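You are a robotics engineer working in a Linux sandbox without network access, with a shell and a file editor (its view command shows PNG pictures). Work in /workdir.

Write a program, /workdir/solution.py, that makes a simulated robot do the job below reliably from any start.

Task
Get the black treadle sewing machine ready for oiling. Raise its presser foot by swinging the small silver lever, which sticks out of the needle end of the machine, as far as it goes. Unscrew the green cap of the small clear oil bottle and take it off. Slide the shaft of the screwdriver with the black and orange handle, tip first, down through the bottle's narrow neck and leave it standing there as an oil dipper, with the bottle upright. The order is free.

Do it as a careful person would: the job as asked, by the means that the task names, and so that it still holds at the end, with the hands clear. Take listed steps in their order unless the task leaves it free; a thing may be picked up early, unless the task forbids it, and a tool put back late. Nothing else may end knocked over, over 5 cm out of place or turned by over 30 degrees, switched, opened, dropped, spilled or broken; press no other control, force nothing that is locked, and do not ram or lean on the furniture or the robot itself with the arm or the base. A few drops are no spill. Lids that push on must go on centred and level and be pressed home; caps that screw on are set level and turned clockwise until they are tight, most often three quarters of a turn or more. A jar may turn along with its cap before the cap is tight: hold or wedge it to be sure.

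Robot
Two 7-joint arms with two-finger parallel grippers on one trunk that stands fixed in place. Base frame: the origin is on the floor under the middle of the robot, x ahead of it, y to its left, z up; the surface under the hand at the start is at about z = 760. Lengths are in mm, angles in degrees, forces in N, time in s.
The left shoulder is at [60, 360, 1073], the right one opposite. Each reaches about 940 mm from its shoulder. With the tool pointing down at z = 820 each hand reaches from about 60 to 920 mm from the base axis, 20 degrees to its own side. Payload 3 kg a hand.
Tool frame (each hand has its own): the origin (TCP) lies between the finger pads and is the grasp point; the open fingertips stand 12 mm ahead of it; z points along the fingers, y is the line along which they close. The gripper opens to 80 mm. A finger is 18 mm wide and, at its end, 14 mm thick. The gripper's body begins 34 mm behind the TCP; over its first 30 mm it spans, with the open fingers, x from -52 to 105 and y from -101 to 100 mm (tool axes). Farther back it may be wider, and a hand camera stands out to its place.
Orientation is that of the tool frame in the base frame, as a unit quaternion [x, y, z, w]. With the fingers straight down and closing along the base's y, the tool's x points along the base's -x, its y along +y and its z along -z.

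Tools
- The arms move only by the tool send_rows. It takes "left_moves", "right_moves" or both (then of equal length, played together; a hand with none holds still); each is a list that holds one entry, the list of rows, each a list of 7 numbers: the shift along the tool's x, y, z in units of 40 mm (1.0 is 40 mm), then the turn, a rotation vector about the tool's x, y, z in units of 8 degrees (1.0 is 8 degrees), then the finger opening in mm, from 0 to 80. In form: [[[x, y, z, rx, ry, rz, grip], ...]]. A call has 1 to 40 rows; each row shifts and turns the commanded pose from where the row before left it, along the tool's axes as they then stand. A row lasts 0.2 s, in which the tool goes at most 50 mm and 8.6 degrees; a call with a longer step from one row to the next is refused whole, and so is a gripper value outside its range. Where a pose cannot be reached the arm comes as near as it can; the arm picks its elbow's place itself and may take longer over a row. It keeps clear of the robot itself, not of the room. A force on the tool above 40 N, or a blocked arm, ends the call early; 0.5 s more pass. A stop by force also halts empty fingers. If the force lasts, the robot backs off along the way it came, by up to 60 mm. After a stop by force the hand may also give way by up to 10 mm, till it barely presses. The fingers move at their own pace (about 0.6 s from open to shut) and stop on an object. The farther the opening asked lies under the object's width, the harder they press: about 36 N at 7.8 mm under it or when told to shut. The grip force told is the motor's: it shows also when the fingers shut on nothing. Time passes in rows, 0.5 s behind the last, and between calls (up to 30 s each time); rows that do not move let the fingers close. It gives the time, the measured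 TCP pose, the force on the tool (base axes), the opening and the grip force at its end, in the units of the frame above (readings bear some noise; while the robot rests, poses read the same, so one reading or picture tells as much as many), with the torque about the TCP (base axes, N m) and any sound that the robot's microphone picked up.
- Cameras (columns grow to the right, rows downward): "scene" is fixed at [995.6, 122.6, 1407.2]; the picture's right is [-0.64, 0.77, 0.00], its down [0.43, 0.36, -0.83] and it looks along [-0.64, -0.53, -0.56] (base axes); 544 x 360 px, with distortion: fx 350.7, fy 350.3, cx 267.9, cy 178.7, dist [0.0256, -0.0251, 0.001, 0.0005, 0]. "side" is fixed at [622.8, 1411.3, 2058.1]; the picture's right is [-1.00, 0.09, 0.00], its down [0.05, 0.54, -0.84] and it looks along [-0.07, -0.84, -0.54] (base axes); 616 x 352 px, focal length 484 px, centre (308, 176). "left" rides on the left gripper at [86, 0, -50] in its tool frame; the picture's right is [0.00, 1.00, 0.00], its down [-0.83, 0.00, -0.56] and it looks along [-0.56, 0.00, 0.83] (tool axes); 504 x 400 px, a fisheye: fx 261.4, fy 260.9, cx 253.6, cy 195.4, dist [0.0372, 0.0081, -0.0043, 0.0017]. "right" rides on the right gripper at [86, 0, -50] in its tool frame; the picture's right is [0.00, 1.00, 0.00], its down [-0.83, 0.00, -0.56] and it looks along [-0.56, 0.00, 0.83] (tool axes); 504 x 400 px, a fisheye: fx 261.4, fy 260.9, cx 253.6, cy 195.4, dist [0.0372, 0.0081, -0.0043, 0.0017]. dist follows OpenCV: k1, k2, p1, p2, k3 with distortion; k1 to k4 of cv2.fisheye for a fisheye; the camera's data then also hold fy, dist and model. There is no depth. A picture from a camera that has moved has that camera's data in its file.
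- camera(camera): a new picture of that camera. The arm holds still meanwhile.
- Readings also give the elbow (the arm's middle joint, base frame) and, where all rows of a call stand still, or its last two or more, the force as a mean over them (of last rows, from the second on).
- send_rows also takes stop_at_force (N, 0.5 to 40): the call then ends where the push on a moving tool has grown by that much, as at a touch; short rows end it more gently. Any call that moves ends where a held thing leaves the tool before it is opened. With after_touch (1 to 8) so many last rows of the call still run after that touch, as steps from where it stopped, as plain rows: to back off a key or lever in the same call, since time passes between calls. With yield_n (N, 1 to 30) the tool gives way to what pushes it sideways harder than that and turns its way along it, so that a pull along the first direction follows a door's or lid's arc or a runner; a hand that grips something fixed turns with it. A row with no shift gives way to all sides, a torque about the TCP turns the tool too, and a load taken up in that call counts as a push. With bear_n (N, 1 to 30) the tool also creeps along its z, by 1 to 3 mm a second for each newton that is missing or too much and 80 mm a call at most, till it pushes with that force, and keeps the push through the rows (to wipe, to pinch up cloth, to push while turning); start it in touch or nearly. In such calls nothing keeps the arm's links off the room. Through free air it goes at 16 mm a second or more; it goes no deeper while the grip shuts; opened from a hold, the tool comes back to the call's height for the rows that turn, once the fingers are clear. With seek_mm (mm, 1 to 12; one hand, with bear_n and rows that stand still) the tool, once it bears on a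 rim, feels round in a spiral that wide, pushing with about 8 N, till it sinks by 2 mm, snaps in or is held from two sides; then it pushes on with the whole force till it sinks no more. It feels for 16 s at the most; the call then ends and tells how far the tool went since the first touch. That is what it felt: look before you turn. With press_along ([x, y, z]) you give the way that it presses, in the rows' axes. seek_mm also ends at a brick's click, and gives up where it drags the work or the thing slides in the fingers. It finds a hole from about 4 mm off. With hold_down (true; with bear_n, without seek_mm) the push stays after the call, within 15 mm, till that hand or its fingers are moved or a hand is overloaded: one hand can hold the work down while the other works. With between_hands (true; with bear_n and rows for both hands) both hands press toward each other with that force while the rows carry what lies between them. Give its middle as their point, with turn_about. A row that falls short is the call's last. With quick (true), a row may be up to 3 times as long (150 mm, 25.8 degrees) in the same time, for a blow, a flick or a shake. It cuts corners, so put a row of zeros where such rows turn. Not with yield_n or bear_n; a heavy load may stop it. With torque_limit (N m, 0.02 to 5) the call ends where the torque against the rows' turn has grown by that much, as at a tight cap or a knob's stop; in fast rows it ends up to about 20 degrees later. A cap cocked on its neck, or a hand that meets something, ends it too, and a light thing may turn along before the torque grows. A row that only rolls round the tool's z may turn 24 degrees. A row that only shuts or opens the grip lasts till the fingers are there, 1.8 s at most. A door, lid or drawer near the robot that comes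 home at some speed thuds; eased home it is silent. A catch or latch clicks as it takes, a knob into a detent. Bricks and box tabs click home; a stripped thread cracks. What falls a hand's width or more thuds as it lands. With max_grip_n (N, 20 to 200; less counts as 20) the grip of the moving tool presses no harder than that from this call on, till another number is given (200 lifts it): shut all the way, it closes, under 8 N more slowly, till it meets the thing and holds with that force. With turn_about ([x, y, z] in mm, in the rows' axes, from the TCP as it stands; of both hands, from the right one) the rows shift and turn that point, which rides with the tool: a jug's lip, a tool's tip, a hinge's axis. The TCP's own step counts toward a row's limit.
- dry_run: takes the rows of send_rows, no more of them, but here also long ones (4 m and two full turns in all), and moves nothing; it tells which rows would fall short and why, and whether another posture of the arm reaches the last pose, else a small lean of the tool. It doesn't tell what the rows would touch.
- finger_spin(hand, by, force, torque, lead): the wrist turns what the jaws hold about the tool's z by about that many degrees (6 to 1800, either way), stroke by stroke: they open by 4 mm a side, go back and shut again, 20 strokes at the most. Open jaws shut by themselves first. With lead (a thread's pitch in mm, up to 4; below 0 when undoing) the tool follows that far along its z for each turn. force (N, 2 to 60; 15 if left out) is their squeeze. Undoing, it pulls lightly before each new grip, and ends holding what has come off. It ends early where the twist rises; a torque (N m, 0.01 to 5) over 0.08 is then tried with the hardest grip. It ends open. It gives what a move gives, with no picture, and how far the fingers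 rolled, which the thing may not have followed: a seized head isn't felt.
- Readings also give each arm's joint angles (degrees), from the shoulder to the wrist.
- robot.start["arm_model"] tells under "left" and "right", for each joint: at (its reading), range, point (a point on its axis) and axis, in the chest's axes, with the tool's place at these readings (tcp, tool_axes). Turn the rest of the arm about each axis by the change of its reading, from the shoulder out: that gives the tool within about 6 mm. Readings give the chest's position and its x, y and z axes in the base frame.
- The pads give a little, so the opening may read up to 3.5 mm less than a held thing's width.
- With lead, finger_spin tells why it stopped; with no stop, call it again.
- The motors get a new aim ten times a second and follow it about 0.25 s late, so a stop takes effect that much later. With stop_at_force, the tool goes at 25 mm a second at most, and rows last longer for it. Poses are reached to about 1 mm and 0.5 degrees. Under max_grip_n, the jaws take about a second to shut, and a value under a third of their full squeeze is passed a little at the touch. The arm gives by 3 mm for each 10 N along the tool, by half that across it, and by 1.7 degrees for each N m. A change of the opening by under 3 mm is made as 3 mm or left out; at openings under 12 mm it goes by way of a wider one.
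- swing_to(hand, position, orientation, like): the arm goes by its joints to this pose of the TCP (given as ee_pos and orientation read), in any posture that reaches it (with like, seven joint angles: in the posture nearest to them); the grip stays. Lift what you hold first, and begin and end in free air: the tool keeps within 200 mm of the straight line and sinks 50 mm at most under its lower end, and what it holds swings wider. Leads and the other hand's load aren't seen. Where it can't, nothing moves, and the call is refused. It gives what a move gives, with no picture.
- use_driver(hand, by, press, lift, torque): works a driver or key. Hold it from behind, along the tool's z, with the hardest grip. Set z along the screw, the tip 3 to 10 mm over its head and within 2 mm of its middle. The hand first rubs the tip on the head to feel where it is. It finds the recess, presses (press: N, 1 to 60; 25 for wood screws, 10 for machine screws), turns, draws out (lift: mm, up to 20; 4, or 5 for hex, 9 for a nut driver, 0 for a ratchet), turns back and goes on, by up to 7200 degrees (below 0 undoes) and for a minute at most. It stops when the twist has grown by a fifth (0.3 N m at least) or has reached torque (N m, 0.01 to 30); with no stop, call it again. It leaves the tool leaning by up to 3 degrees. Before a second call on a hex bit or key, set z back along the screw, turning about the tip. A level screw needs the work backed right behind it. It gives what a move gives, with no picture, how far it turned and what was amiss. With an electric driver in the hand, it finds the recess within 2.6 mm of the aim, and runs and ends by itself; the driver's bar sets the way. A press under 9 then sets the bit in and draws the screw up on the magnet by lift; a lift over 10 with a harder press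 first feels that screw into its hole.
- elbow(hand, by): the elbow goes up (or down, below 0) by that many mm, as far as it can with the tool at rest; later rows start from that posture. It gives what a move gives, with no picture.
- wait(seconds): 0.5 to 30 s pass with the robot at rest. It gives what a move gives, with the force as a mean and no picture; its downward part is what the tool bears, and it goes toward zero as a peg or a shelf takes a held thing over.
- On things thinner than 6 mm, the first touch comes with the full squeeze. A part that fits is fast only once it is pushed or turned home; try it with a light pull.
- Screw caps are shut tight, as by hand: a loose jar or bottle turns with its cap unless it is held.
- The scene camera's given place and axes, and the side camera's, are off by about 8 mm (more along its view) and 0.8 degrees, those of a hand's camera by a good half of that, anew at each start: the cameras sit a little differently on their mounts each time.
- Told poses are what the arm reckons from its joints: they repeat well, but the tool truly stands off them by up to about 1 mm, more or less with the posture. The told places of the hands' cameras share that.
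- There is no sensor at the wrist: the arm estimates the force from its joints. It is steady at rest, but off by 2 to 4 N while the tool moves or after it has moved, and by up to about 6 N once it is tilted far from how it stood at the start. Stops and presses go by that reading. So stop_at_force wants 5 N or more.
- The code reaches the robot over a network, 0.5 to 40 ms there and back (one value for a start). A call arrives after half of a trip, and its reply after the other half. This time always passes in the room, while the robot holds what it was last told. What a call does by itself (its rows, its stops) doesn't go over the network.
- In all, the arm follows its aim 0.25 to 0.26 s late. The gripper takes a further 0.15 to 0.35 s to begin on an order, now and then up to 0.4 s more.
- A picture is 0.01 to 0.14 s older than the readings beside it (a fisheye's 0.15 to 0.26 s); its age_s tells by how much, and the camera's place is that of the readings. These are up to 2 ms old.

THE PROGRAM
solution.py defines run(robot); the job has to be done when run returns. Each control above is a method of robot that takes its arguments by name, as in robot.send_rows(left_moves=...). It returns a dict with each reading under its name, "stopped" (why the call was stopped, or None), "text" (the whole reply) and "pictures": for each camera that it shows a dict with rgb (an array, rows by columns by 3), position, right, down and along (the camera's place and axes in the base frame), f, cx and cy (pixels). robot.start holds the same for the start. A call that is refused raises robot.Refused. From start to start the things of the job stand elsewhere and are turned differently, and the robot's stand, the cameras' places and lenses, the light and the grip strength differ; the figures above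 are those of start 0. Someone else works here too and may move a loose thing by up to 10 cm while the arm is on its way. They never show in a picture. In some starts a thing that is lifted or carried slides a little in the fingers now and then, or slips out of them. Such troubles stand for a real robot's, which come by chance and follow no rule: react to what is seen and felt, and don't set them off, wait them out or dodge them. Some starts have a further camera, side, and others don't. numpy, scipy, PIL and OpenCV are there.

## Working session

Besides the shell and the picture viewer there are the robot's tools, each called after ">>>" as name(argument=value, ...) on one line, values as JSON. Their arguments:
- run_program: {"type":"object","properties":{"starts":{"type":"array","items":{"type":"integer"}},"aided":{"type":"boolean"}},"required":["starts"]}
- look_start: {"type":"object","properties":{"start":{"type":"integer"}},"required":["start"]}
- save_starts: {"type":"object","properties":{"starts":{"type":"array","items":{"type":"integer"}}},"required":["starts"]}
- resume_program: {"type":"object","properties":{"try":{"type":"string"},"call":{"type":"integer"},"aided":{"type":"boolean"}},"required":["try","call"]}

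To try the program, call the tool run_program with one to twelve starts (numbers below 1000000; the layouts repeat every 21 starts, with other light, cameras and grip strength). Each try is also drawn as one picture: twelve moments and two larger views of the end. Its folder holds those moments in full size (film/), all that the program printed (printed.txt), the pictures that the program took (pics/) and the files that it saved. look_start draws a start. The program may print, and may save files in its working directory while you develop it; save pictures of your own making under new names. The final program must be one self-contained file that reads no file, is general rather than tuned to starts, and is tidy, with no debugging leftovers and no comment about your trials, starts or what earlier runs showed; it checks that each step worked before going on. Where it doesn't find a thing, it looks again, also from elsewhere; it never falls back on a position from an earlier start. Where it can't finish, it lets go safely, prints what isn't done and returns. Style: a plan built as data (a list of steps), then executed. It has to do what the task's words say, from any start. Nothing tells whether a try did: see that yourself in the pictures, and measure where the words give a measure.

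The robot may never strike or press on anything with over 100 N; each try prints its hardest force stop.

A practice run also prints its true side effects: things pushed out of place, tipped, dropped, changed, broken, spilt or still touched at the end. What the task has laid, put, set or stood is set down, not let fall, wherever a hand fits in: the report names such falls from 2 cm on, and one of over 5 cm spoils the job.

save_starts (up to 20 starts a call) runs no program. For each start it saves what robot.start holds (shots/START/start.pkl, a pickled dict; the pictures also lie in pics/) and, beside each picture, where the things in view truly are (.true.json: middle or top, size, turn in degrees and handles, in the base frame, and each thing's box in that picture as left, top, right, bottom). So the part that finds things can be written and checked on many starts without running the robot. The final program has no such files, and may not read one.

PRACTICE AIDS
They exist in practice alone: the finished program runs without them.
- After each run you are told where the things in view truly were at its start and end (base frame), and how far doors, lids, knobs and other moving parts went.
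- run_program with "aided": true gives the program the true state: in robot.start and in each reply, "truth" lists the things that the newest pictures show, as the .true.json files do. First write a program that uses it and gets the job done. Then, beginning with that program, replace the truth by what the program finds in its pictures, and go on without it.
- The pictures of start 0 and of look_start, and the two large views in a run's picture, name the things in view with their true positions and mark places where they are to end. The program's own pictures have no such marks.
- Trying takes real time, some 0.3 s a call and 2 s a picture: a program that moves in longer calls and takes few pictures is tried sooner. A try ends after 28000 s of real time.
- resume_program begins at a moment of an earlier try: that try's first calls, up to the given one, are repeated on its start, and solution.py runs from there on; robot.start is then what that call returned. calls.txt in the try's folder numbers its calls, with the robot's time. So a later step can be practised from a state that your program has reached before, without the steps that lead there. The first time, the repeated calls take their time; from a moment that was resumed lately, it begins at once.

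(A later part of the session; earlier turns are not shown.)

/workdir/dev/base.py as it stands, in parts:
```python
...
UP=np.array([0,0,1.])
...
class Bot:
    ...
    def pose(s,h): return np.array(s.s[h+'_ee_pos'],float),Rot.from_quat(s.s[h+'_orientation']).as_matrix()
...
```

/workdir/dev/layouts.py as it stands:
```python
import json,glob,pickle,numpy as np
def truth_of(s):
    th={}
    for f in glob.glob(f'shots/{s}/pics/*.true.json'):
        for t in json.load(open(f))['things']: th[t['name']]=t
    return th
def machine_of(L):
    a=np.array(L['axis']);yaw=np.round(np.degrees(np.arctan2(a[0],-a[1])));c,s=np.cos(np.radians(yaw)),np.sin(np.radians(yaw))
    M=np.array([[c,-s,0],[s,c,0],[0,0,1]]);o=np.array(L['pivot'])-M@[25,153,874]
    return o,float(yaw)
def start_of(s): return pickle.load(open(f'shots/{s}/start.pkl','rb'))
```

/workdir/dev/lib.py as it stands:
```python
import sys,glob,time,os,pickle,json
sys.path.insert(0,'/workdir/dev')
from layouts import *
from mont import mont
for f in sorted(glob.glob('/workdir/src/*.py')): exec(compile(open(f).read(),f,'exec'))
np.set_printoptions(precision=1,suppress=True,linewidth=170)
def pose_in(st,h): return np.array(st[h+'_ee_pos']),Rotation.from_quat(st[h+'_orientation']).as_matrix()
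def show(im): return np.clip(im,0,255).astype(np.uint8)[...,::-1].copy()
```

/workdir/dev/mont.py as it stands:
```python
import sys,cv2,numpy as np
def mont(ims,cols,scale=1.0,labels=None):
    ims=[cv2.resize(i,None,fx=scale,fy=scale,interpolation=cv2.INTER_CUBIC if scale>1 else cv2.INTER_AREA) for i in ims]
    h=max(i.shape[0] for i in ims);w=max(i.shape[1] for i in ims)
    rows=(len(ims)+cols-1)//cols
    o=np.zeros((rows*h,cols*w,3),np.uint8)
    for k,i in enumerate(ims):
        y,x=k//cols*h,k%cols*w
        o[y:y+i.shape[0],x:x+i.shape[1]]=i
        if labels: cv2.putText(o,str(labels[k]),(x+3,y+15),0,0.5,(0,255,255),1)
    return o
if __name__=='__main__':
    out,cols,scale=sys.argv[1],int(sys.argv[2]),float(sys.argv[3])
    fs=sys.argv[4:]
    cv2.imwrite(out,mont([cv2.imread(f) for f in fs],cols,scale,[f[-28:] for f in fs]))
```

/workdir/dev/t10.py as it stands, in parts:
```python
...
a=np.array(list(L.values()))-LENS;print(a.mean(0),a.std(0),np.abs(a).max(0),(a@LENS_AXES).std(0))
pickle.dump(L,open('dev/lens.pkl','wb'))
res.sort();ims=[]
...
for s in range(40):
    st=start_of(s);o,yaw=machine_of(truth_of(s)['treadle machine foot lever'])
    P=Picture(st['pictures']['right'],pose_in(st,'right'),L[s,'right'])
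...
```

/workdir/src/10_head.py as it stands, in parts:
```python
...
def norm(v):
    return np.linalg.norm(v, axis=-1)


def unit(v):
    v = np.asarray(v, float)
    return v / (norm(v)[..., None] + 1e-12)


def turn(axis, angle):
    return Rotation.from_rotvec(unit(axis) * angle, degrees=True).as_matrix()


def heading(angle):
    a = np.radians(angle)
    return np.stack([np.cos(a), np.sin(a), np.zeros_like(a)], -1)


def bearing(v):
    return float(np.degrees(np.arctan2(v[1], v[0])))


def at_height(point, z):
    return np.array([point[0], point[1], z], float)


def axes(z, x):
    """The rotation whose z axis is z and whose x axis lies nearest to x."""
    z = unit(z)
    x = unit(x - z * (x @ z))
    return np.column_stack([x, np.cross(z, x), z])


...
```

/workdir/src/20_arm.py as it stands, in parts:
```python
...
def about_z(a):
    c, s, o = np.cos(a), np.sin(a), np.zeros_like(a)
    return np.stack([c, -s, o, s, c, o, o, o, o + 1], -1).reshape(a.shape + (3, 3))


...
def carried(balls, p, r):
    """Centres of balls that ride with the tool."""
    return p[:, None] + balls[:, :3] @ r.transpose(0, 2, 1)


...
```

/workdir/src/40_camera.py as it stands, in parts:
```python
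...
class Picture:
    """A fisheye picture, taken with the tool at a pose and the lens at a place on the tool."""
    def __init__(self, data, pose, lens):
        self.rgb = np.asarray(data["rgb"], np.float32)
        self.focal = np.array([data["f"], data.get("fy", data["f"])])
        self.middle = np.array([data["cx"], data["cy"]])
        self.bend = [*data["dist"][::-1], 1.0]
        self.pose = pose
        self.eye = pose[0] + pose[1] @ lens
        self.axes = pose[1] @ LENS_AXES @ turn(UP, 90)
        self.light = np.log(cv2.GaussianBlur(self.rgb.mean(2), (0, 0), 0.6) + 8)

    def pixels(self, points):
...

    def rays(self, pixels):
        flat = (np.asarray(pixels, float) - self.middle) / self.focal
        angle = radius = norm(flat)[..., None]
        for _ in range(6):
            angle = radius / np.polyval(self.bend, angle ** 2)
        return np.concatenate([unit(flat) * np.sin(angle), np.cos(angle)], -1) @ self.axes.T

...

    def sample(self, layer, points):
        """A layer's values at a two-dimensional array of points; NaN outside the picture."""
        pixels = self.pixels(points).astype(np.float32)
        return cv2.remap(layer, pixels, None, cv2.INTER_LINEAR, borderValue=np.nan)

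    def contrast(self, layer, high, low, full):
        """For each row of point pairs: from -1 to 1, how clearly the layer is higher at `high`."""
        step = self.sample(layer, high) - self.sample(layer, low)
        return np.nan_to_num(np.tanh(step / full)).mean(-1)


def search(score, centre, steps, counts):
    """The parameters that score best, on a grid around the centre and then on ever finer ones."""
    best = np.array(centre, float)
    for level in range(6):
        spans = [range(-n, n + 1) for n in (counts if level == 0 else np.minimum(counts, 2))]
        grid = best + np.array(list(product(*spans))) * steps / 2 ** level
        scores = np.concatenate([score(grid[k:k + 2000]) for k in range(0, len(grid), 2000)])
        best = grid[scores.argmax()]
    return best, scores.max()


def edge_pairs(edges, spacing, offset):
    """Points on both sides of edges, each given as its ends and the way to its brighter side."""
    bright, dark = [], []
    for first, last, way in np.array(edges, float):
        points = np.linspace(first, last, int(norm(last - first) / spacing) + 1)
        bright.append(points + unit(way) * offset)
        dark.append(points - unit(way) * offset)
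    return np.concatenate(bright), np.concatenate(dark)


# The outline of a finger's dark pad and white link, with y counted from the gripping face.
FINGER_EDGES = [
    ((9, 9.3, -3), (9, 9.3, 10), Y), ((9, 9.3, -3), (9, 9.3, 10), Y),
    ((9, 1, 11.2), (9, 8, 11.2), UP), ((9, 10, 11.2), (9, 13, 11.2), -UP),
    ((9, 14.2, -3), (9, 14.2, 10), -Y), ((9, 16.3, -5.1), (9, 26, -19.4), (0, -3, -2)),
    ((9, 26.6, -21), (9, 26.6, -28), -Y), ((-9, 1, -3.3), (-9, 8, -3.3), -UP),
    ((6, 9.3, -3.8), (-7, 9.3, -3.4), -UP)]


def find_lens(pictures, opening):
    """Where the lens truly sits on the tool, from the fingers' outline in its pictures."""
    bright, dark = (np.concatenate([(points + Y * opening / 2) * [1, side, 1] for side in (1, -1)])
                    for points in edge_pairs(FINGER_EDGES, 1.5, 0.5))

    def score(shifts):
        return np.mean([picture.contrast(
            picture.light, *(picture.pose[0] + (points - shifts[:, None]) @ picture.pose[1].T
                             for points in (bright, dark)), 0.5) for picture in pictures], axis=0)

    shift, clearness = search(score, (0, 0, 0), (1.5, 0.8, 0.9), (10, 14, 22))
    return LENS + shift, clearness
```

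View /workdir/view/a.png

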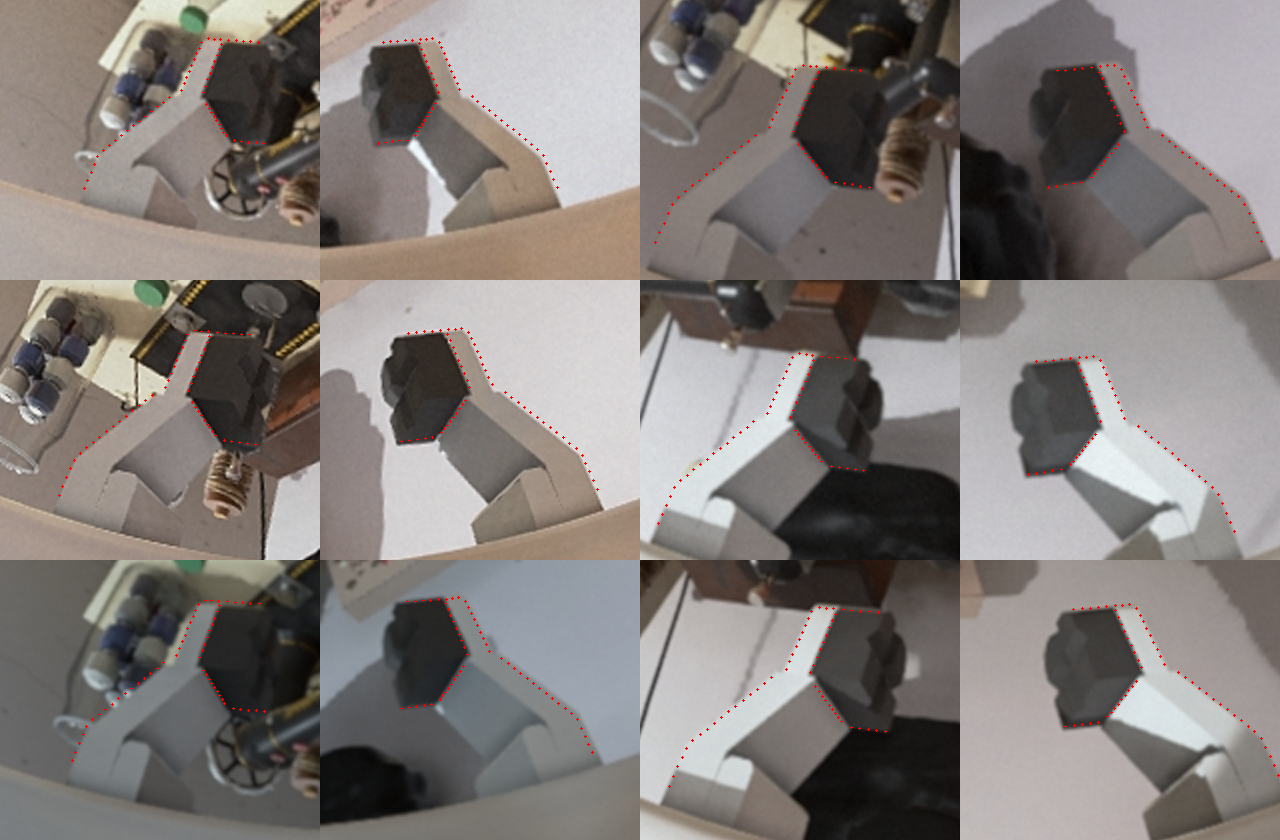

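View /workdir/view/b.png

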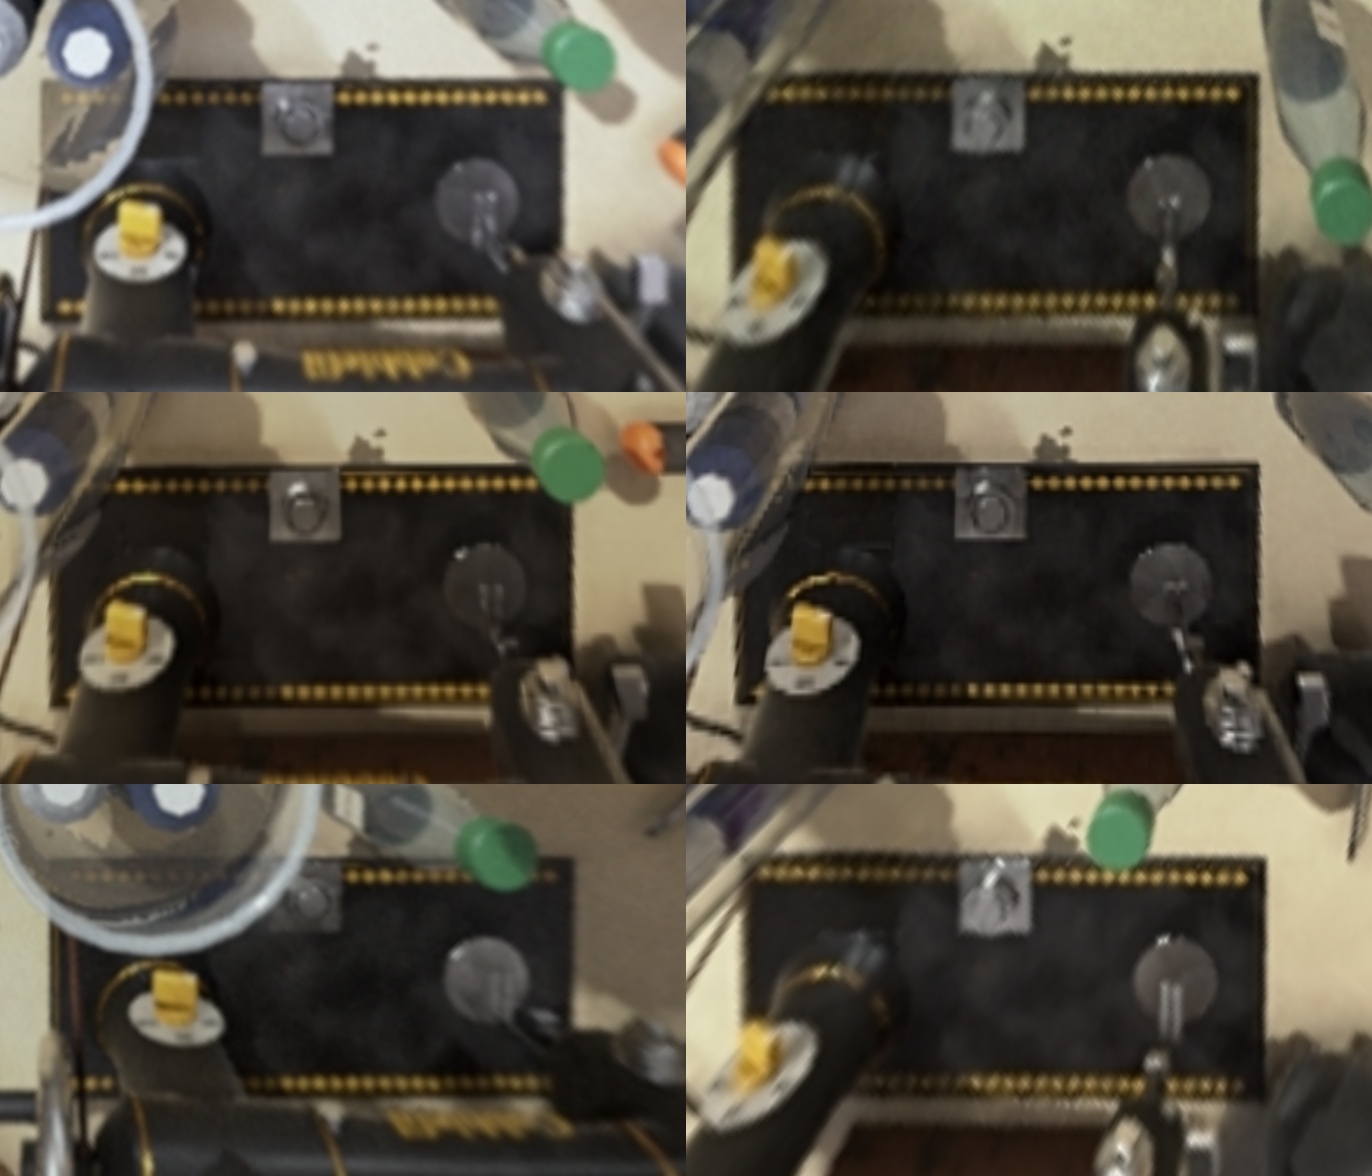

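```bash
cd /workdir; cat > dev/t11.py <<'E'
from lib import *
L=pickle.load(open('dev/lens.pkl','rb'))
S=3.0;acc=[];eyes=[];Z=765
g=np.stack(np.meshgrid(np.arange(-210,210,1/S),np.arange(-110,110,1/S)),-1)
for s in range(40):
    st=start_of(s);o,yaw=machine_of(truth_of(s)['treadle machine foot lever'])
    P=Picture(st['pictures']['right'],pose_in(st,'right'),L[s,'right'])
    pts=np.dstack([g[...,1],g[...,0],g[...,0]*0+Z])@turn(UP,yaw).T+o
    acc.append(np.nan_to_num(P.sample(P.rgb,pts)));eyes.append((P.eye-o)@turn(UP,yaw))
acc=np.array(acc);eyes=np.array(eyes)
f=lambda a:np.log(a[...,0]+8).astype(np.float32)
ref=acc[2]
for it in range(3):
    sh=[]
    for a in acc:
        box=(slice(30,200),slice(500,1220));hp=lambda a:f(a)-cv2.GaussianBlur(f(a),(0,0),15)
        m=cv2.matchTemplate(hp(a)[0:230,470:1250],hp(ref)[box],cv2.TM_CCORR);iy,ix=np.unravel_index(m.argmax(),m.shape);sh.append([ix-30,iy-30])
    sh=np.array(sh,float);sh-=sh.mean(0)
    ref=np.median([cv2.warpAffine(a,np.array([[1,0,d[0]],[0,1,d[1]]]),a.shape[1::-1],flags=cv2.WARP_INVERSE_MAP|cv2.INTER_LINEAR) for a,d in zip(acc,sh)],axis=0)
print('shift std mm',sh.std(0)/S,np.abs(sh).max(0)/S)
sl=(eyes[:,:2]-[-75,80])/(eyes[:,2:]-Z)
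for k in (0,1): print('height',np.polyfit(sl[:,k],sh[:,1-k]/S,1),sl[:,k].std())
ye=ref[...,0]-ref[...,2]
prof=ye[:,700:1100].mean(1);print('rows',[-110+(np.argmax(prof[a:b])+a)/S for a,b in ((75,150),(500,650))])
r=int(np.argmax(prof[75:150])+75);line=ye[r-2:r+3].mean(0)
from scipy.signal import find_peaks
print(np.round(find_peaks(line,prominence=5)[0]/S-210,1))
lum=f(ref);d=np.gradient(lum[:,800:1100].mean(1));print('front',-110+d[:100].argmin()/S,'back',-110+(d[590:].argmax()+590)/S)
d=np.gradient(lum[120:220].mean(0));print('end',-210+(d[1100:].argmax()+1100)/S,-210+d[:150].argmin()/S)
im=show(ref*1.3)
for y in range(-200,201,50): cv2.line(im,(int((y+210)*S),0),(int((y+210)*S),660),(0,200,0));cv2.putText(im,str(y),(int((y+210)*S),12),0,.4,(0,0,255))
for x in range(-100,101,50): cv2.line(im,(0,int((x+110)*S)),(1260,int((x+110)*S)),(0,200,0));cv2.putText(im,str(x),(0,int((x+110)*S)),0,.4,(0,0,255))
cv2.imwrite('view/a.png',cv2.resize(im,None,fx=.8,fy=.8,interpolation=cv2.INTER_AREA))
E
python3 dev/t11.py
```

```text
shift std mm [2.5 3.5] [6.9 9.9]
height [6.9 4.8] 0.22557557368769535
height [3.9 0.9] 0.2296877447926191
rows [np.float64(-83.33333333333333), np.float64(66.0)]
[-204.3 -193.  -177.  -165.7 -152.  -144.  -130.7 -117.3 -106.7  -95.3  -83.7  -71.   -60.   -47.3  -15.7   22.    33.3   45.    57.3   69.7   80.    92.7  104.7  115.3
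  128.   138.7  152.   163.   188.   204.   207.7]
front -97.0 back 104.0
end 180.33333333333331 -194.66666666666666
```

View /workdir/view/a.png

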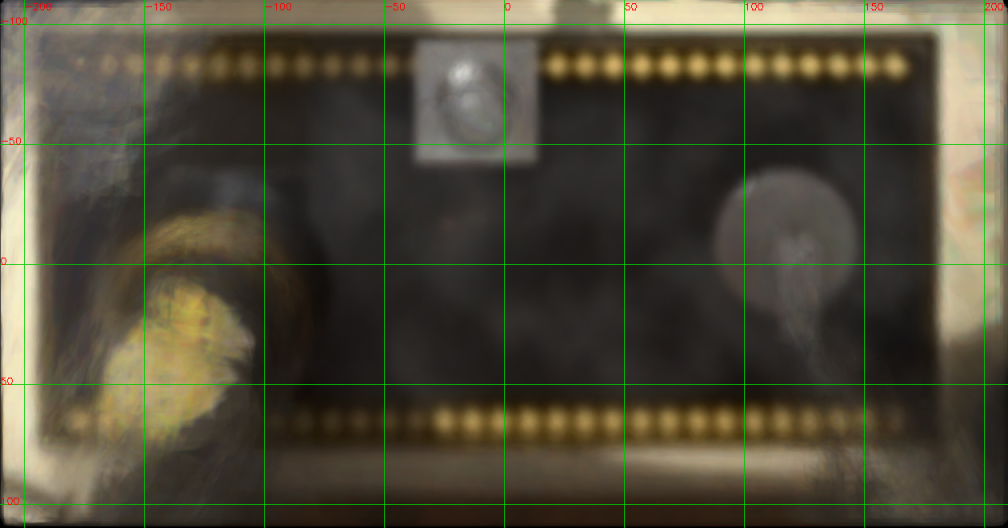

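```bash
cd /workdir; python3 dev/mont.py view/a.png 3 0.9 runs/006_start2/pics/{002_left,005_left,014_right,016_right,027_left,028_right}.png; cat runs/006_start2/calls.txt | cut -c1-150 | tail -22; ls runs/005_start2/pics runs/007_start2/pics runs/008_start2/pics | grep png | tr '\n' ' '
```

```text
3 6.0 s send_rows
4 6.0 s camera
5 6.9 s send_rows
6 7.0 s camera
7 7.9 s send_rows
8 8.0 s camera
9 9.9 s send_rows
10 9.9 s camera
11 11.6 s swing_to
12 11.6 s camera
13 12.8 s send_rows
14 12.8 s camera
15 14.2 s send_rows
16 14.2 s camera
17 25.7 s finger_spin
18 25.8 s camera
19 44.0 s finger_spin
20 44.1 s camera
21 44.1 s camera
22 46.2 s send_rows
23 46.3 s camera
24 46.3 s camera
000_left.png 000_right.png 000_scene.png 000_side.png 002_right.png 005_right.png 007_right.png 009_right.png 011_right.png 029_right.png 036_right.png 045_left.png 000_left.png 000_right.png 000_scene.png 000_side.png 
```

View /workdir/view/a.png

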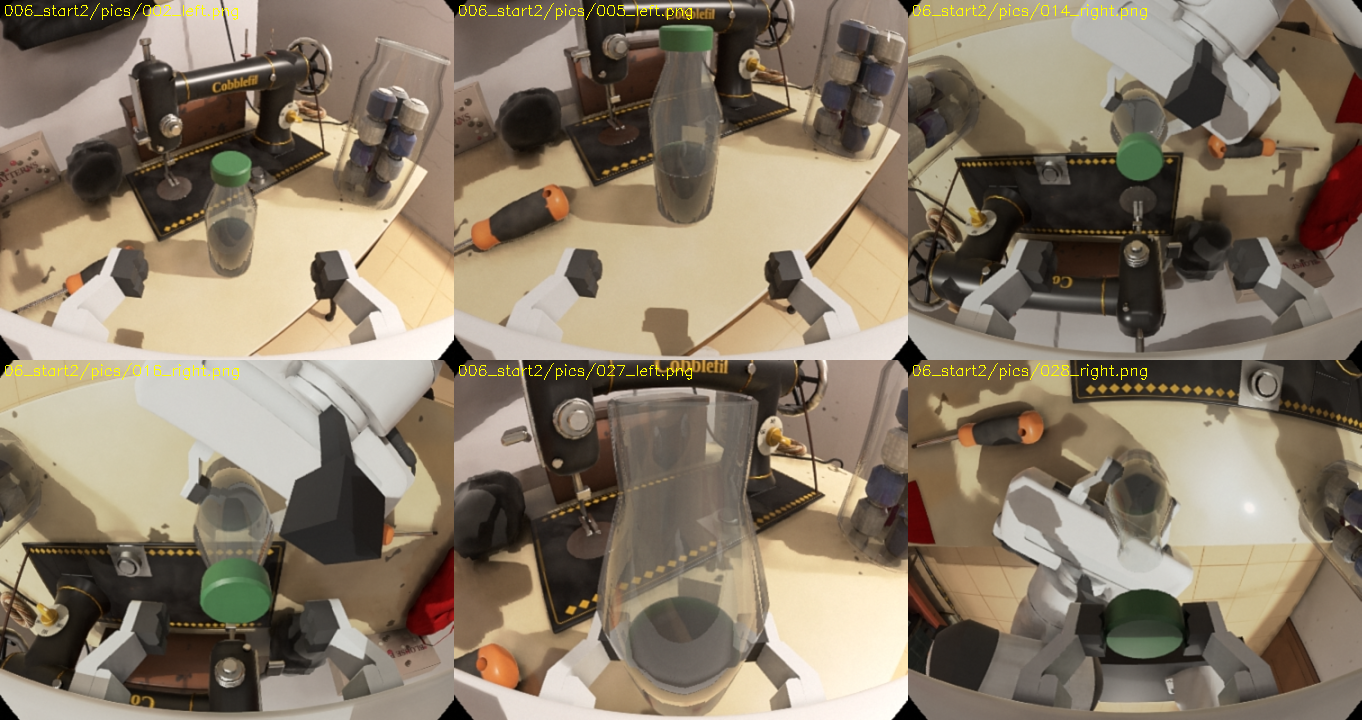

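```bash
cd /workdir; python3 - <<'E'
s=open('src/40_camera.py').read()
s=s.replace('''        self.rgb = np.asarray(data["rgb"], np.float32)
        self.focal''','''        self.focal''')
s=s.replace('''        self.light = np.log(cv2.GaussianBlur(self.rgb.mean(2), (0, 0), 0.6) + 8)
''','''        red, green, blue = cv2.split(cv2.GaussianBlur(np.float32(data["rgb"]), (0, 0), 0.6))
        # Each layer is scaled so that a step of 1 is a clear difference.
        self.layers = {"light": np.log((red + green + blue) / 3 + 8) * 2,
                       "green": (green - np.maximum(red, blue)) / (green + 25) * 5,
                       "gold": (np.minimum(red, green) - blue) / (red + 40) * 8,
                       "orange": np.minimum(red - green, 2 * (green - blue)) / (red + 25) * 4}
''')
a=s.index('    def rays(self');b=s.index('def search(')
s=s[:a]+'''    def sample(self, layer, points):
        """A layer's values at a two-dimensional array of points; NaN outside the picture."""
        pixels = self.pixels(points).astype(np.float32)
        return cv2.remap(self.layers[layer], pixels, None, cv2.INTER_LINEAR, borderValue=np.nan)

    def match(self, pattern, origins, frames):
        """From -1 to 1, how clearly the picture shows a pattern in each of the given places.

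        A pattern is a list of (layer, points where it is high, their neighbours where it is low).
        """
        marks = []
        for layer, *sides in pattern:
            high, low = (self.sample(layer, carried(side, origins, frames)) for side in sides)
            marks.append(np.nan_to_num(np.tanh(high - low)).mean(1))
        return np.mean(marks, axis=0)

    def match_round(self, pattern, origins, directions):
        """The same for a round thing; the pattern's z is its axis and its x faces the camera."""
        across = unit(np.cross(directions, self.eye - origins))
        directions = np.broadcast_to(directions, across.shape)
        return self.match(pattern, origins,
                          np.stack([np.cross(across, directions), across, directions], -1))


def lattice(steps, counts):
    return np.array(list(product(*(range(-n, n + 1) for n in counts)))) * steps


def rated(score, candidates):
    return np.concatenate([score(candidates[k:k + 2000]) for k in range(0, len(candidates), 2000)])


def search(score, centre, steps, counts, levels=5):
    """The parameters that score best, on a lattice round the centre and then on ever finer ones."""
    best = np.array(centre, float)
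    for level in range(levels):
        grid = best + lattice(np.divide(steps, 2 ** level), np.minimum(counts, 1) if level else counts)
        scores = rated(score, grid)
        best = grid[scores.argmax()]
    return best, scores.max()


def edges(layer, lines, spacing, reach):
    """Part of a pattern: lines, each given as its two ends and the way to its high side."""
    high, low = [], []
    for first, last, way in np.array(lines, float):
        points = np.linspace(first, last, int(norm(last - first) / spacing) + 1)
        high.append(points + unit(way) * reach)
        low.append(points - unit(way) * reach)
    return layer, np.concatenate(high), np.concatenate(low)


# The outline of a finger's dark pad and white link, with y counted from the gripping face.
FINGER_EDGES = [
    ((9, 9.3, -3), (9, 9.3, 10), Y), ((9, 9.3, -2.3), (9, 9.3, 9.3), Y),
    ((9, 1, 11.2), (9, 8, 11.2), UP), ((9, 10, 11.2), (9, 13, 11.2), -UP),
    ((9, 14.2, -3), (9, 14.2, 10), -Y), ((9, 16.3, -5.1), (9, 26, -19.4), (0, -3, -2)),
    ((9, 26.6, -21), (9, 26.6, -28), -Y), ((-9, 1, -3.3), (-9, 8, -3.3), -UP),
    ((6, 9.3, -3.8), (-7, 9.3, -3.4), -UP)]


def find_lens(pictures, opening):
    """Where the lens truly sits on the tool, from the outline of the fingers, or None."""
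    layer, *sides = edges("light", FINGER_EDGES, 1.5, 0.5)
    pattern = [(layer, *((side + Y * opening / 2) * [1, finger, 1] for side in sides))
               for finger in (1, -1)]

    def score(shifts):
        return np.mean([picture.match(pattern, picture.pose[0] - shifts @ picture.pose[1].T,
                                      picture.pose[1][None]) for picture in pictures], axis=0)

    shift, mark = search(score, (0, 0, 0), (1.5, 0.8, 0.9), (10, 14, 22))
    return LENS + shift if mark > 0.3 else None


'''
open('src/40_camera.py','w').write(s)
E
cat > src/50_find.py <<'E'
# ---------------------------------------------------------------------------------------------
# The things of the job, and how they are found
# ---------------------------------------------------------------------------------------------

# The machine's frame: its origin on the floor under the bed, its yaw.
Machine = namedtuple("Machine", "origin yaw")
# The screwdriver: where the shaft leaves the handle, and the direction of the tip.
Driver = namedtuple("Driver", "collar direction")

BED_LEVEL = 762.0
BED_FRONT, BED_BACK, BED_WHEEL_END, BED_NEEDLE_END = -94.0, 82.0, -193.0, 181.0
BED_ROWS = (-81.0, 69.0)                    # two rows of gold diamonds run along the bed
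BED_DIAMONDS = np.linspace(-177.0, 164.0, 30)

BOTTLE_RADIUS, OIL_LEVEL, NECK_LEVEL = 25.0, 815.0, 910.0
CAP_RADIUS, CAP_HEIGHT, CAP_ON_NECK = 17.0, 13.5, 901.0

SHAFT, SHAFT_RADIUS = 102.0, 2.75
DRIVER_LEVEL = 775.5                        # of its axis, when it lies on the table
# Along the screwdriver from the collar: where the handle is orange and black, and its radius.
HANDLE_ORANGE = ((-96, -91, -86, -18, -11, -4), (13.0, 14.5, 15.3, 13.5, 13.5, 13.0))
HANDLE_BLACK = ((-76, -64, -52, -40, -28), (16.5, 16.5, 16.0, 15.3, 14.6))
HANDLE_SEAMS = ((-82, 15.8, -1), (-22, 14.0, 1))


def in_base(machine, points):
    return machine.origin + np.asarray(points, float) @ turn(UP, machine.yaw).T


def table_lattice(machine, step, level):
    x, y = (np.arange(low - 30, high, step) for low, high in TABLE_TOP)
    return in_base(machine, list(product(x, y, [level])))


def bed_outline(reach):
    front, back, wheel, needle, z = BED_FRONT, BED_BACK, BED_WHEEL_END, BED_NEEDLE_END, BED_LEVEL
    return [edges("light", [((front, wheel + 20, z), (front, -50, z), -X),
                            ((front, 50, z), (front, needle - 20, z), -X)], 22, reach),
            edges("light", [((front + 20, needle, z), (back - 30, needle, z), Y),
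                            ((front + 20, wheel, z), (back - 90, wheel, z), -Y)], 14, reach)]


def bed_pattern():
    diamonds = np.array(list(product(BED_ROWS, BED_DIAMONDS[14:], [BED_LEVEL]))
                        + list(product(BED_ROWS[:1], BED_DIAMONDS[:12], [BED_LEVEL])))
    twice = np.tile(diamonds, (2, 1))
    sides = np.repeat([[1.0], [-1.0]], len(diamonds), axis=0)
    return [("gold", twice, twice + sides * X * 7), ("light", twice, twice + sides * Y * 5.9),
            *bed_outline(4)]


def machine_score(pictures, pattern):
    def score(places):
        origins, frames = places * [1, 1, 0], about_z(np.radians(places[:, 2]))
        return sum(picture.match(pattern, origins, frames) for picture in pictures)
    return score


def find_machine(pictures, guess=None):
    """The machine, by its black bed with the gold diamonds, or None."""
    if guess is None:
        places = lattice((20, 20, 8), (25, 45, 10)) + [750, 0, 0]
        marks = rated(machine_score(pictures, bed_outline(16)), places)
        seeds = []
        for place in places[np.argsort(-marks)[:300]]:
            if all(np.abs(place - seed).max() > 30 for seed in seeds):
                seeds.append(place)
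        seeds = [search(machine_score(pictures, bed_outline(9)), seed, (7, 7, 3), (3, 3, 3), 2)[0]
                 for seed in seeds[:6]]
    else:
        seeds = [[*guess.origin[:2], guess.yaw]]
    pattern = bed_pattern()
    fits = [search(machine_score(pictures, pattern), seed, (3, 2.5, 0.8), (4, 6, 4)) for seed in seeds]
    place = max(fits, key=lambda fit: fit[1])[0]
    rows_seen = max(machine_score([picture], pattern[:1])(place[None])[0] for picture in pictures)
    return Machine(at_height(place, 0), place[2]) if rows_seen > 0.3 else None


def drum_outline(radius, height, reach):
    """Points inside and outside the outline of an upright cylinder that is seen from above."""
    outward = heading(np.arange(5, 360, 10.0))
    upward = -np.sign(outward[:, :1]) * UP
    return [outward * (radius + way) + upward * (height / 2 + way) + UP * height / 2
            for way in (-reach, reach)]


def find_upright(pictures, pattern, places, least):
    """The best of the places for the foot of a round upright thing, made exact, or None."""
    def score(reach, pictures=pictures):
        return lambda feet: sum(picture.match_round(pattern(reach), feet, UP) for picture in pictures)

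    if not len(places):
        return None
    foot = places[rated(score(5), places).argmax()]
    foot = search(score(1.5), foot, (1.5, 1.5, 0), (5, 5, 0))[0]
    return foot if max(score(3, [picture])(foot[None])[0] for picture in pictures) > least else None


def find_cap(pictures, machine, level=CAP_ON_NECK):
    """The middle of the green cap's lower rim, if it is at that level, or None."""
    places = table_lattice(machine, 7, level)
    green = np.any([picture.sample("green", places[None] + UP * 8)[0] > 0.6 for picture in pictures], 0)
    return find_upright(pictures, lambda reach: [("green", *drum_outline(CAP_RADIUS, CAP_HEIGHT, reach))],
                        places[green], 0.5)


def find_oil(pictures, places):
    """The foot of the open bottle, by its dark oil, at or near one of the places, or None."""
    def pattern(reach):
        return [("light", *drum_outline(BOTTLE_RADIUS - 1.5, OIL_LEVEL - TABLE, reach)[::-1])]
    return find_upright(pictures, pattern, places, 0.3)


def driver_pattern(reach):
    def flanks(stations, radii, inside, outside):
        return [np.array([[0, side * (radius * share + way), z] for z, radius in zip(stations, radii)
                          for side in (-1, 1)]) for share, way in (inside, outside)]

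    def seams(way):
        return np.array([heading(angle) * radius + UP * (z + toward * way)
                         for z, radius, toward in HANDLE_SEAMS for angle in (-40.0, 0.0, 40.0)])

    shaft = np.linspace(10, SHAFT - 6, 8), [SHAFT_RADIUS] * 8
    return [("orange", *flanks(*HANDLE_ORANGE, (1, -reach), (1, reach))),
            ("orange", seams(reach), seams(-reach)),
            ("light", *flanks(*HANDLE_BLACK, (1, reach), (1, -reach))),
            ("light", *flanks(*shaft, (1, reach), (0.3, 0)))]


def driver_score(pictures, reach, drivers):
    pattern = driver_pattern(reach)
    return lambda places: sum(picture.match_round(pattern, *drivers(places)) for picture in pictures)


def driver_if_seen(pictures, driver):
    pattern = driver_pattern(3)[:2]
    marks = [picture.match_round(pattern, driver.collar[None], driver.direction) for picture in pictures]
    return driver if np.max(marks) > 0.35 else None


def find_lying_driver(pictures, machine):
    """The screwdriver lying on the table, by the two orange parts of its handle, or None."""
    def drivers(places):
        directions = heading(places[:, 2])
        return Driver(places * [1, 1, 0] + UP * DRIVER_LEVEL + directions * 11, directions)

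    spots = table_lattice(machine, 7, DRIVER_LEVEL)
    spots = spots[np.any([picture.sample("orange", spots[None])[0] > 1 for picture in pictures], 0)]
    if not len(spots):
        return None
    places = np.array([[*spot[:2], yaw] for spot in spots for yaw in range(0, 360, 6)])
    place = places[rated(driver_score(pictures, 6, drivers), places).argmax()]
    place = search(driver_score(pictures, 1.8, drivers), place, (1.8, 1.8, 1.2), (4, 4, 5))[0]
    return driver_if_seen(pictures, Driver(*(part[0] for part in drivers(place[None]))))


def find_raised_driver(pictures, guess):
    """The screwdriver near where it is expected, from pictures out of several directions."""
    frame = axes(guess.direction, np.eye(3)[np.abs(guess.direction).argmin()])

    def drivers(shifts):
        """Shifts: of the collar in three directions, and of the butt in two."""
        collars = guess.collar + shifts[:, :3] @ frame.T
        butts = guess.collar + (np.column_stack([shifts[:, 3:], shifts[:, 2] - 90])) @ frame.T
        return Driver(collars, unit(collars - butts))

    shift = search(driver_score(pictures, 6, drivers), np.zeros(5), [6] * 5, (3, 3, 5, 2, 2), 2)[0]
    shift = search(driver_score(pictures, 1.8, drivers), shift, [1.5] * 5, (2, 2, 3, 2, 2))[0]
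    return driver_if_seen(pictures, Driver(*(part[0] for part in drivers(shift[None]))))


E
cat >> dev/lib.py <<'E'
def start_pics(s):
    L=pickle.load(open('/workdir/dev/lens.pkl','rb'));st=start_of(s)
    return [Picture(st['pictures'][h],pose_in(st,h),L[s,h]) for h in ('left','right')]
def wrap(a): return (a+180)%360-180
E
cat > dev/t12.py <<'E'
from lib import *
E=[]
for s in range(int(sys.argv[1]),int(sys.argv[2])):
    P=start_pics(s);T=truth_of(s);o,yaw=machine_of(T['treadle machine foot lever']);M=turn(UP,yaw)
    t0=time.time();m=find_machine(P);t1=time.time();mt=Machine(at_height(o,0),yaw)
    c=find_cap(P,mt);d=find_lying_driver(P,mt);t2=time.time();D=T['cross screwdriver'];B=T['hair oil cap']['centre']
    pl=table_lattice(mt,7,TABLE);pl=pl[norm(pl-at_height(B,TABLE))<130];b=find_oil(P,pl)
    print(s,'M',m and ((in_base(m,[25,153,0])-in_base(mt,[25,153,0]))@M)[:2],m and round(m.yaw-yaw,1),m and [round(float(machine_score([p],bed_pattern()[:1])(np.array([[*m.origin[:2],m.yaw]]))[0]),2) for p in P],
      'cap',c if c is None else (c-B)[:2],'oil',b if b is None else (b-B)[:2],'drv',d and ((d.collar-D['centre'])@turn(UP,D['yaw']))[:2],d and round(wrap(bearing(d.direction)-D['yaw']),1),round(t1-t0,1),round(t2-t1,1))
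E
python3 dev/t12.py 0 20 > /tmp/a & python3 dev/t12.py 20 40 > /tmp/b; wait; cat /tmp/a /tmp/b
```

```text
0 M [ 1.1 -9.1] -0.5 [0.26, 0.43] cap [-2.7 -2.2] oil [-1.3 -2.1] drv [-3.3  6.3] 4.2 1.6 0.1
1 M [-2.5 -3.5] -0.2 [0.35, 0.25] cap [ 0.8 -4.4] oil [ 0.5 -3.7] drv [-2.9  6.6] 1.5 1.6 0.3
2 M [-1.1  9.6] -0.2 [0.26, 0.36] cap [-2.8 -2.6] oil [-3.  -2.4] drv [-1.4  5. ] 2.4 1.5 0.3
3 M [-0.1 -2.1] 0.2 [0.12, 0.36] cap [-1.3 -3.8] oil [-0.9 -3.8] drv [-107.1    0.4] -178.1 1.6 0.2
4 M [-1.2 -0.6] -0.2 [0.35, 0.4] cap [-2.5 -0.9] oil [-1.4  0.2] drv [-4.3 -6.6] -5.0 1.5 0.1
5 M [-4.5  0. ] -0.3 [0.37, 0.27] cap [-0.7 -2. ] oil [-1.  -2.2] drv [-9.6  1.2] 1.8 1.4 0.2
6 M None None None cap [ 2.6 -3.1] oil [83.4 70.2] drv [ 3.8 -4.1] -5.4 1.3 0.5
7 M [-1. -1.] -0.1 [0.31, 0.32] cap [-2.8 -1.2] oil [-1.8 -1.8] drv [-5.9 -4. ] -2.9 1.2 0.5
8 M [-1.7  2.5] -0.0 [0.34, 0.27] cap [-1.3 -1.1] oil [-1.7  1.8] drv [-0.2  6.4] 3.1 1.3 0.2
9 M None None None cap [ 3.3 -1.4] oil [ 4.2 -1.4] drv [-5.7 -0.4] -2.0 1.2 0.4
10 M [-0.9  0.2] -0.0 [0.38, 0.3] cap [-1.7 -0.7] oil [-1.1 -0.9] drv [-1.8 -2.1] -1.0 1.2 0.1
11 M None None None cap [-1.8 -0.3] oil [-1.4  0.8] drv [-1.1  4.1] -0.8 1.1 0.6
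12 M [1.4 1.6] -0.1 [0.3, 0.45] cap [0.4 0.7] oil [ 80.4 -54.7] drv [-1.9  5.6] 5.9 1.1 0.2
13 M [0.6 0.9] 0.0 [0.34, 0.32] cap [-1.2 -0.8] oil [-0.2  0.3] drv [-105.6    1.7] 179.8 1.2 0.2
14 M [-0.9  0.6] 0.0 [0.46, 0.26] cap [-1.9 -0.9] oil [-0.8  0.2] drv [-106.9    1.4] 179.5 1.2 0.1
15 M [0.5 7.2] 0.1 [0.44, 0.45] cap [-0.7 -1.5] oil [ 0.5 -0.5] drv [-107.2    4.1] 177.8 1.3 0.1
16 M [-0.6  3.1] -0.7 [0.42, 0.34] cap [-2.8 -0.5] oil [-2.8 -0.1] drv [-102.5    8. ] 177.0 1.5 0.2
17 M [ 4.1 -1. ] 0.1 [0.26, 0.35] cap [ 0.6 -2.6] oil [ -3.6 134.1] drv [-2.7 -5.4] -2.7 1.5 0.1
18 M [4.7 2.9] -0.4 [0.39, 0.42] cap [ 1.8 -0.9] oil [2.  0.3] drv [-1.8  1.6] 0.0 1.3 0.1
19 M [3.  1.1] 0.2 [0.31, 0.49] cap [0.7 0.2] oil [0.8 0.1] drv [-3.5  0.7] 0.1 1.4 0.2
20 M None None None cap [-0.2 -1.3] oil [ 1.  -0.2] drv [-3.4  4.8] 3.3 1.6 0.2
21 M [ 2.7 -1.2] -0.2 [0.18, 0.58] cap [-1.7 -1.1] oil [-1.  -3.2] drv [-4.5 -0.5] -0.9 1.6 0.2
22 M [3.6 2.6] 0.6 [0.36, 0.28] cap [-0.4 -1.4] oil [1.1 0.3] drv [-106.9   -0.5] 178.5 1.5 0.3
23 M None None None cap [-1.2  0. ] oil [-1.2  3.2] drv [-104.2   -3.4] -173.3 1.5 0.3
24 M [-0.8  0.4] 0.0 [0.32, 0.56] cap [-1.  -0.8] oil [-1.  -0.3] drv [-1.5  1.3] 2.4 1.5 0.1
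25 M [0.4 3.4] 0.0 [0.3, 0.39] cap [-0.3 -0.1] oil [ -17.5 -113.4] drv [-5.3 -3.5] -4.2 1.4 0.2
26 M [-2.3 -0. ] 0.5 [0.32, 0.26] cap [ 0.5 -3. ] oil [ 1.4 -4.5] drv [-5.4 -5.2] -0.9 1.3 0.1
27 M None None None cap [3.8 1.6] oil [3.2 3. ] drv [  0.5 -11.1] -3.6 1.3 0.4
28 M [0.9 1.5] 0.8 [0.42, 0.25] cap [ 1.2 -0.9] oil [ 2.8 -2.8] drv [-5.2 -0.5] 0.5 1.2 0.1
29 M [-4.3 -1.2] -0.4 [0.15, 0.4] cap [-5.5 -1.8] oil [-4.8 -2.4] drv [-2.1  8.2] 1.9 1.2 0.5
30 M None None None cap [-4.6 -1.8] oil [-4.3 -1.3] drv None None 1.2 0.3
31 M None None None cap [-0.8 -2.1] oil [-0.7 -0.4] drv [-3.4 -0.5] -1.2 1.1 0.1
32 M [ 4.5 -0.4] -0.4 [0.42, -0.17] cap [-4.7 -2.3] oil [-4.6 -2.8] drv [-4.2 -0.1] -3.1 1.2 0.2
33 M [1.8 1.2] 0.2 [0.42, 0.51] cap [-0.2  0. ] oil [ 0.8 -0.7] drv [-5.   6.8] 6.9 1.1 0.1
34 M [-3.8 -0.8] 0.1 [0.35, 0.34] cap [-5.5 -3.2] oil [-4.9 -2.8] drv [-2.7 11.6] 4.6 1.1 0.4
35 M [4.5 2.5] 0.2 [0.31, 0.31] cap [ 1.5 -0.1] oil [4.3 0.7] drv [-2.   0.9] 0.1 1.2 0.2
36 M [0.4 1.4] -0.4 [0.44, 0.44] cap [-1.6 -0.1] oil [-1.9  1.5] drv [-105.4    0.5] -178.2 1.5 0.2
37 M [-1.5 -1.4] 0.0 [0.33, 0.28] cap [-1.7 -1.9] oil [-1.6 -2.1] drv [-105.5    7.2] 177.7 1.6 0.2
38 M None None None cap [-0.9 -0. ] oil [-1.   0.3] drv [-3.6  5.8] 4.6 1.3 0.2
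39 M [-3.5  6.3] -0.5 [0.36, 0.22] cap [-5.6  8.9] oil [58.5 79.1] drv [-6.9  0.9] -1.0 1.6 0.2
```

```bash
cd /workdir; cat > dev/t13.py <<'E'
from lib import *
S=3.0;g=np.stack(np.meshgrid(np.arange(-120,120,1/S),np.arange(-30,30,1/S)),-1);ims=[];lay=[]
for s in (0,3,4,12,13,16,23,34):
    P=start_pics(s);D=truth_of(s)['cross screwdriver'];st=start_of(s)
    pts=np.dstack([g[...,0],g[...,1],g[...,0]*0])@turn(UP,D['yaw']).T+D['centre']
    row=[]
    for p,h in zip(P,('left','right')):
        row.append(show(cv2.remap(st['pictures'][h]['rgb'],p.pixels(pts).astype(np.float32),None,cv2.INTER_CUBIC)))
    ims+=row
    if s<4: print(D)
for im in ims:
    for x in (-102,-82,-22,0,102): cv2.line(im,(int((x+120)*S),0),(int((x+120)*S),25),(0,255,0))
    cv2.line(im,(0,90),(30,90),(0,255,0));cv2.line(im,(690,90),(720,90),(0,255,0))
cv2.imwrite('view/a.png',mont(ims,2,.8))
E
python3 dev/t13.py
```

```text
{'name': 'cross screwdriver', 'centre': [692.0, -293.0, 775.0], 'size': [204.0, 34.0, 31.0], 'yaw': 79.0, 'tilt': 0, 'foot_top_z': [760.0, 791.0], 'handles': [[682.0, -349.0, 775.0]], 'box': [107, 188, 203, 210]}
{'name': 'cross screwdriver', 'centre': [634.0, 27.0, 775.0], 'size': [204.0, 34.0, 31.0], 'yaw': -156.0, 'tilt': 0, 'foot_top_z': [760.0, 791.0], 'handles': [[685.0, 50.0, 775.0]], 'box': [154, 44, 229, 159]}
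```

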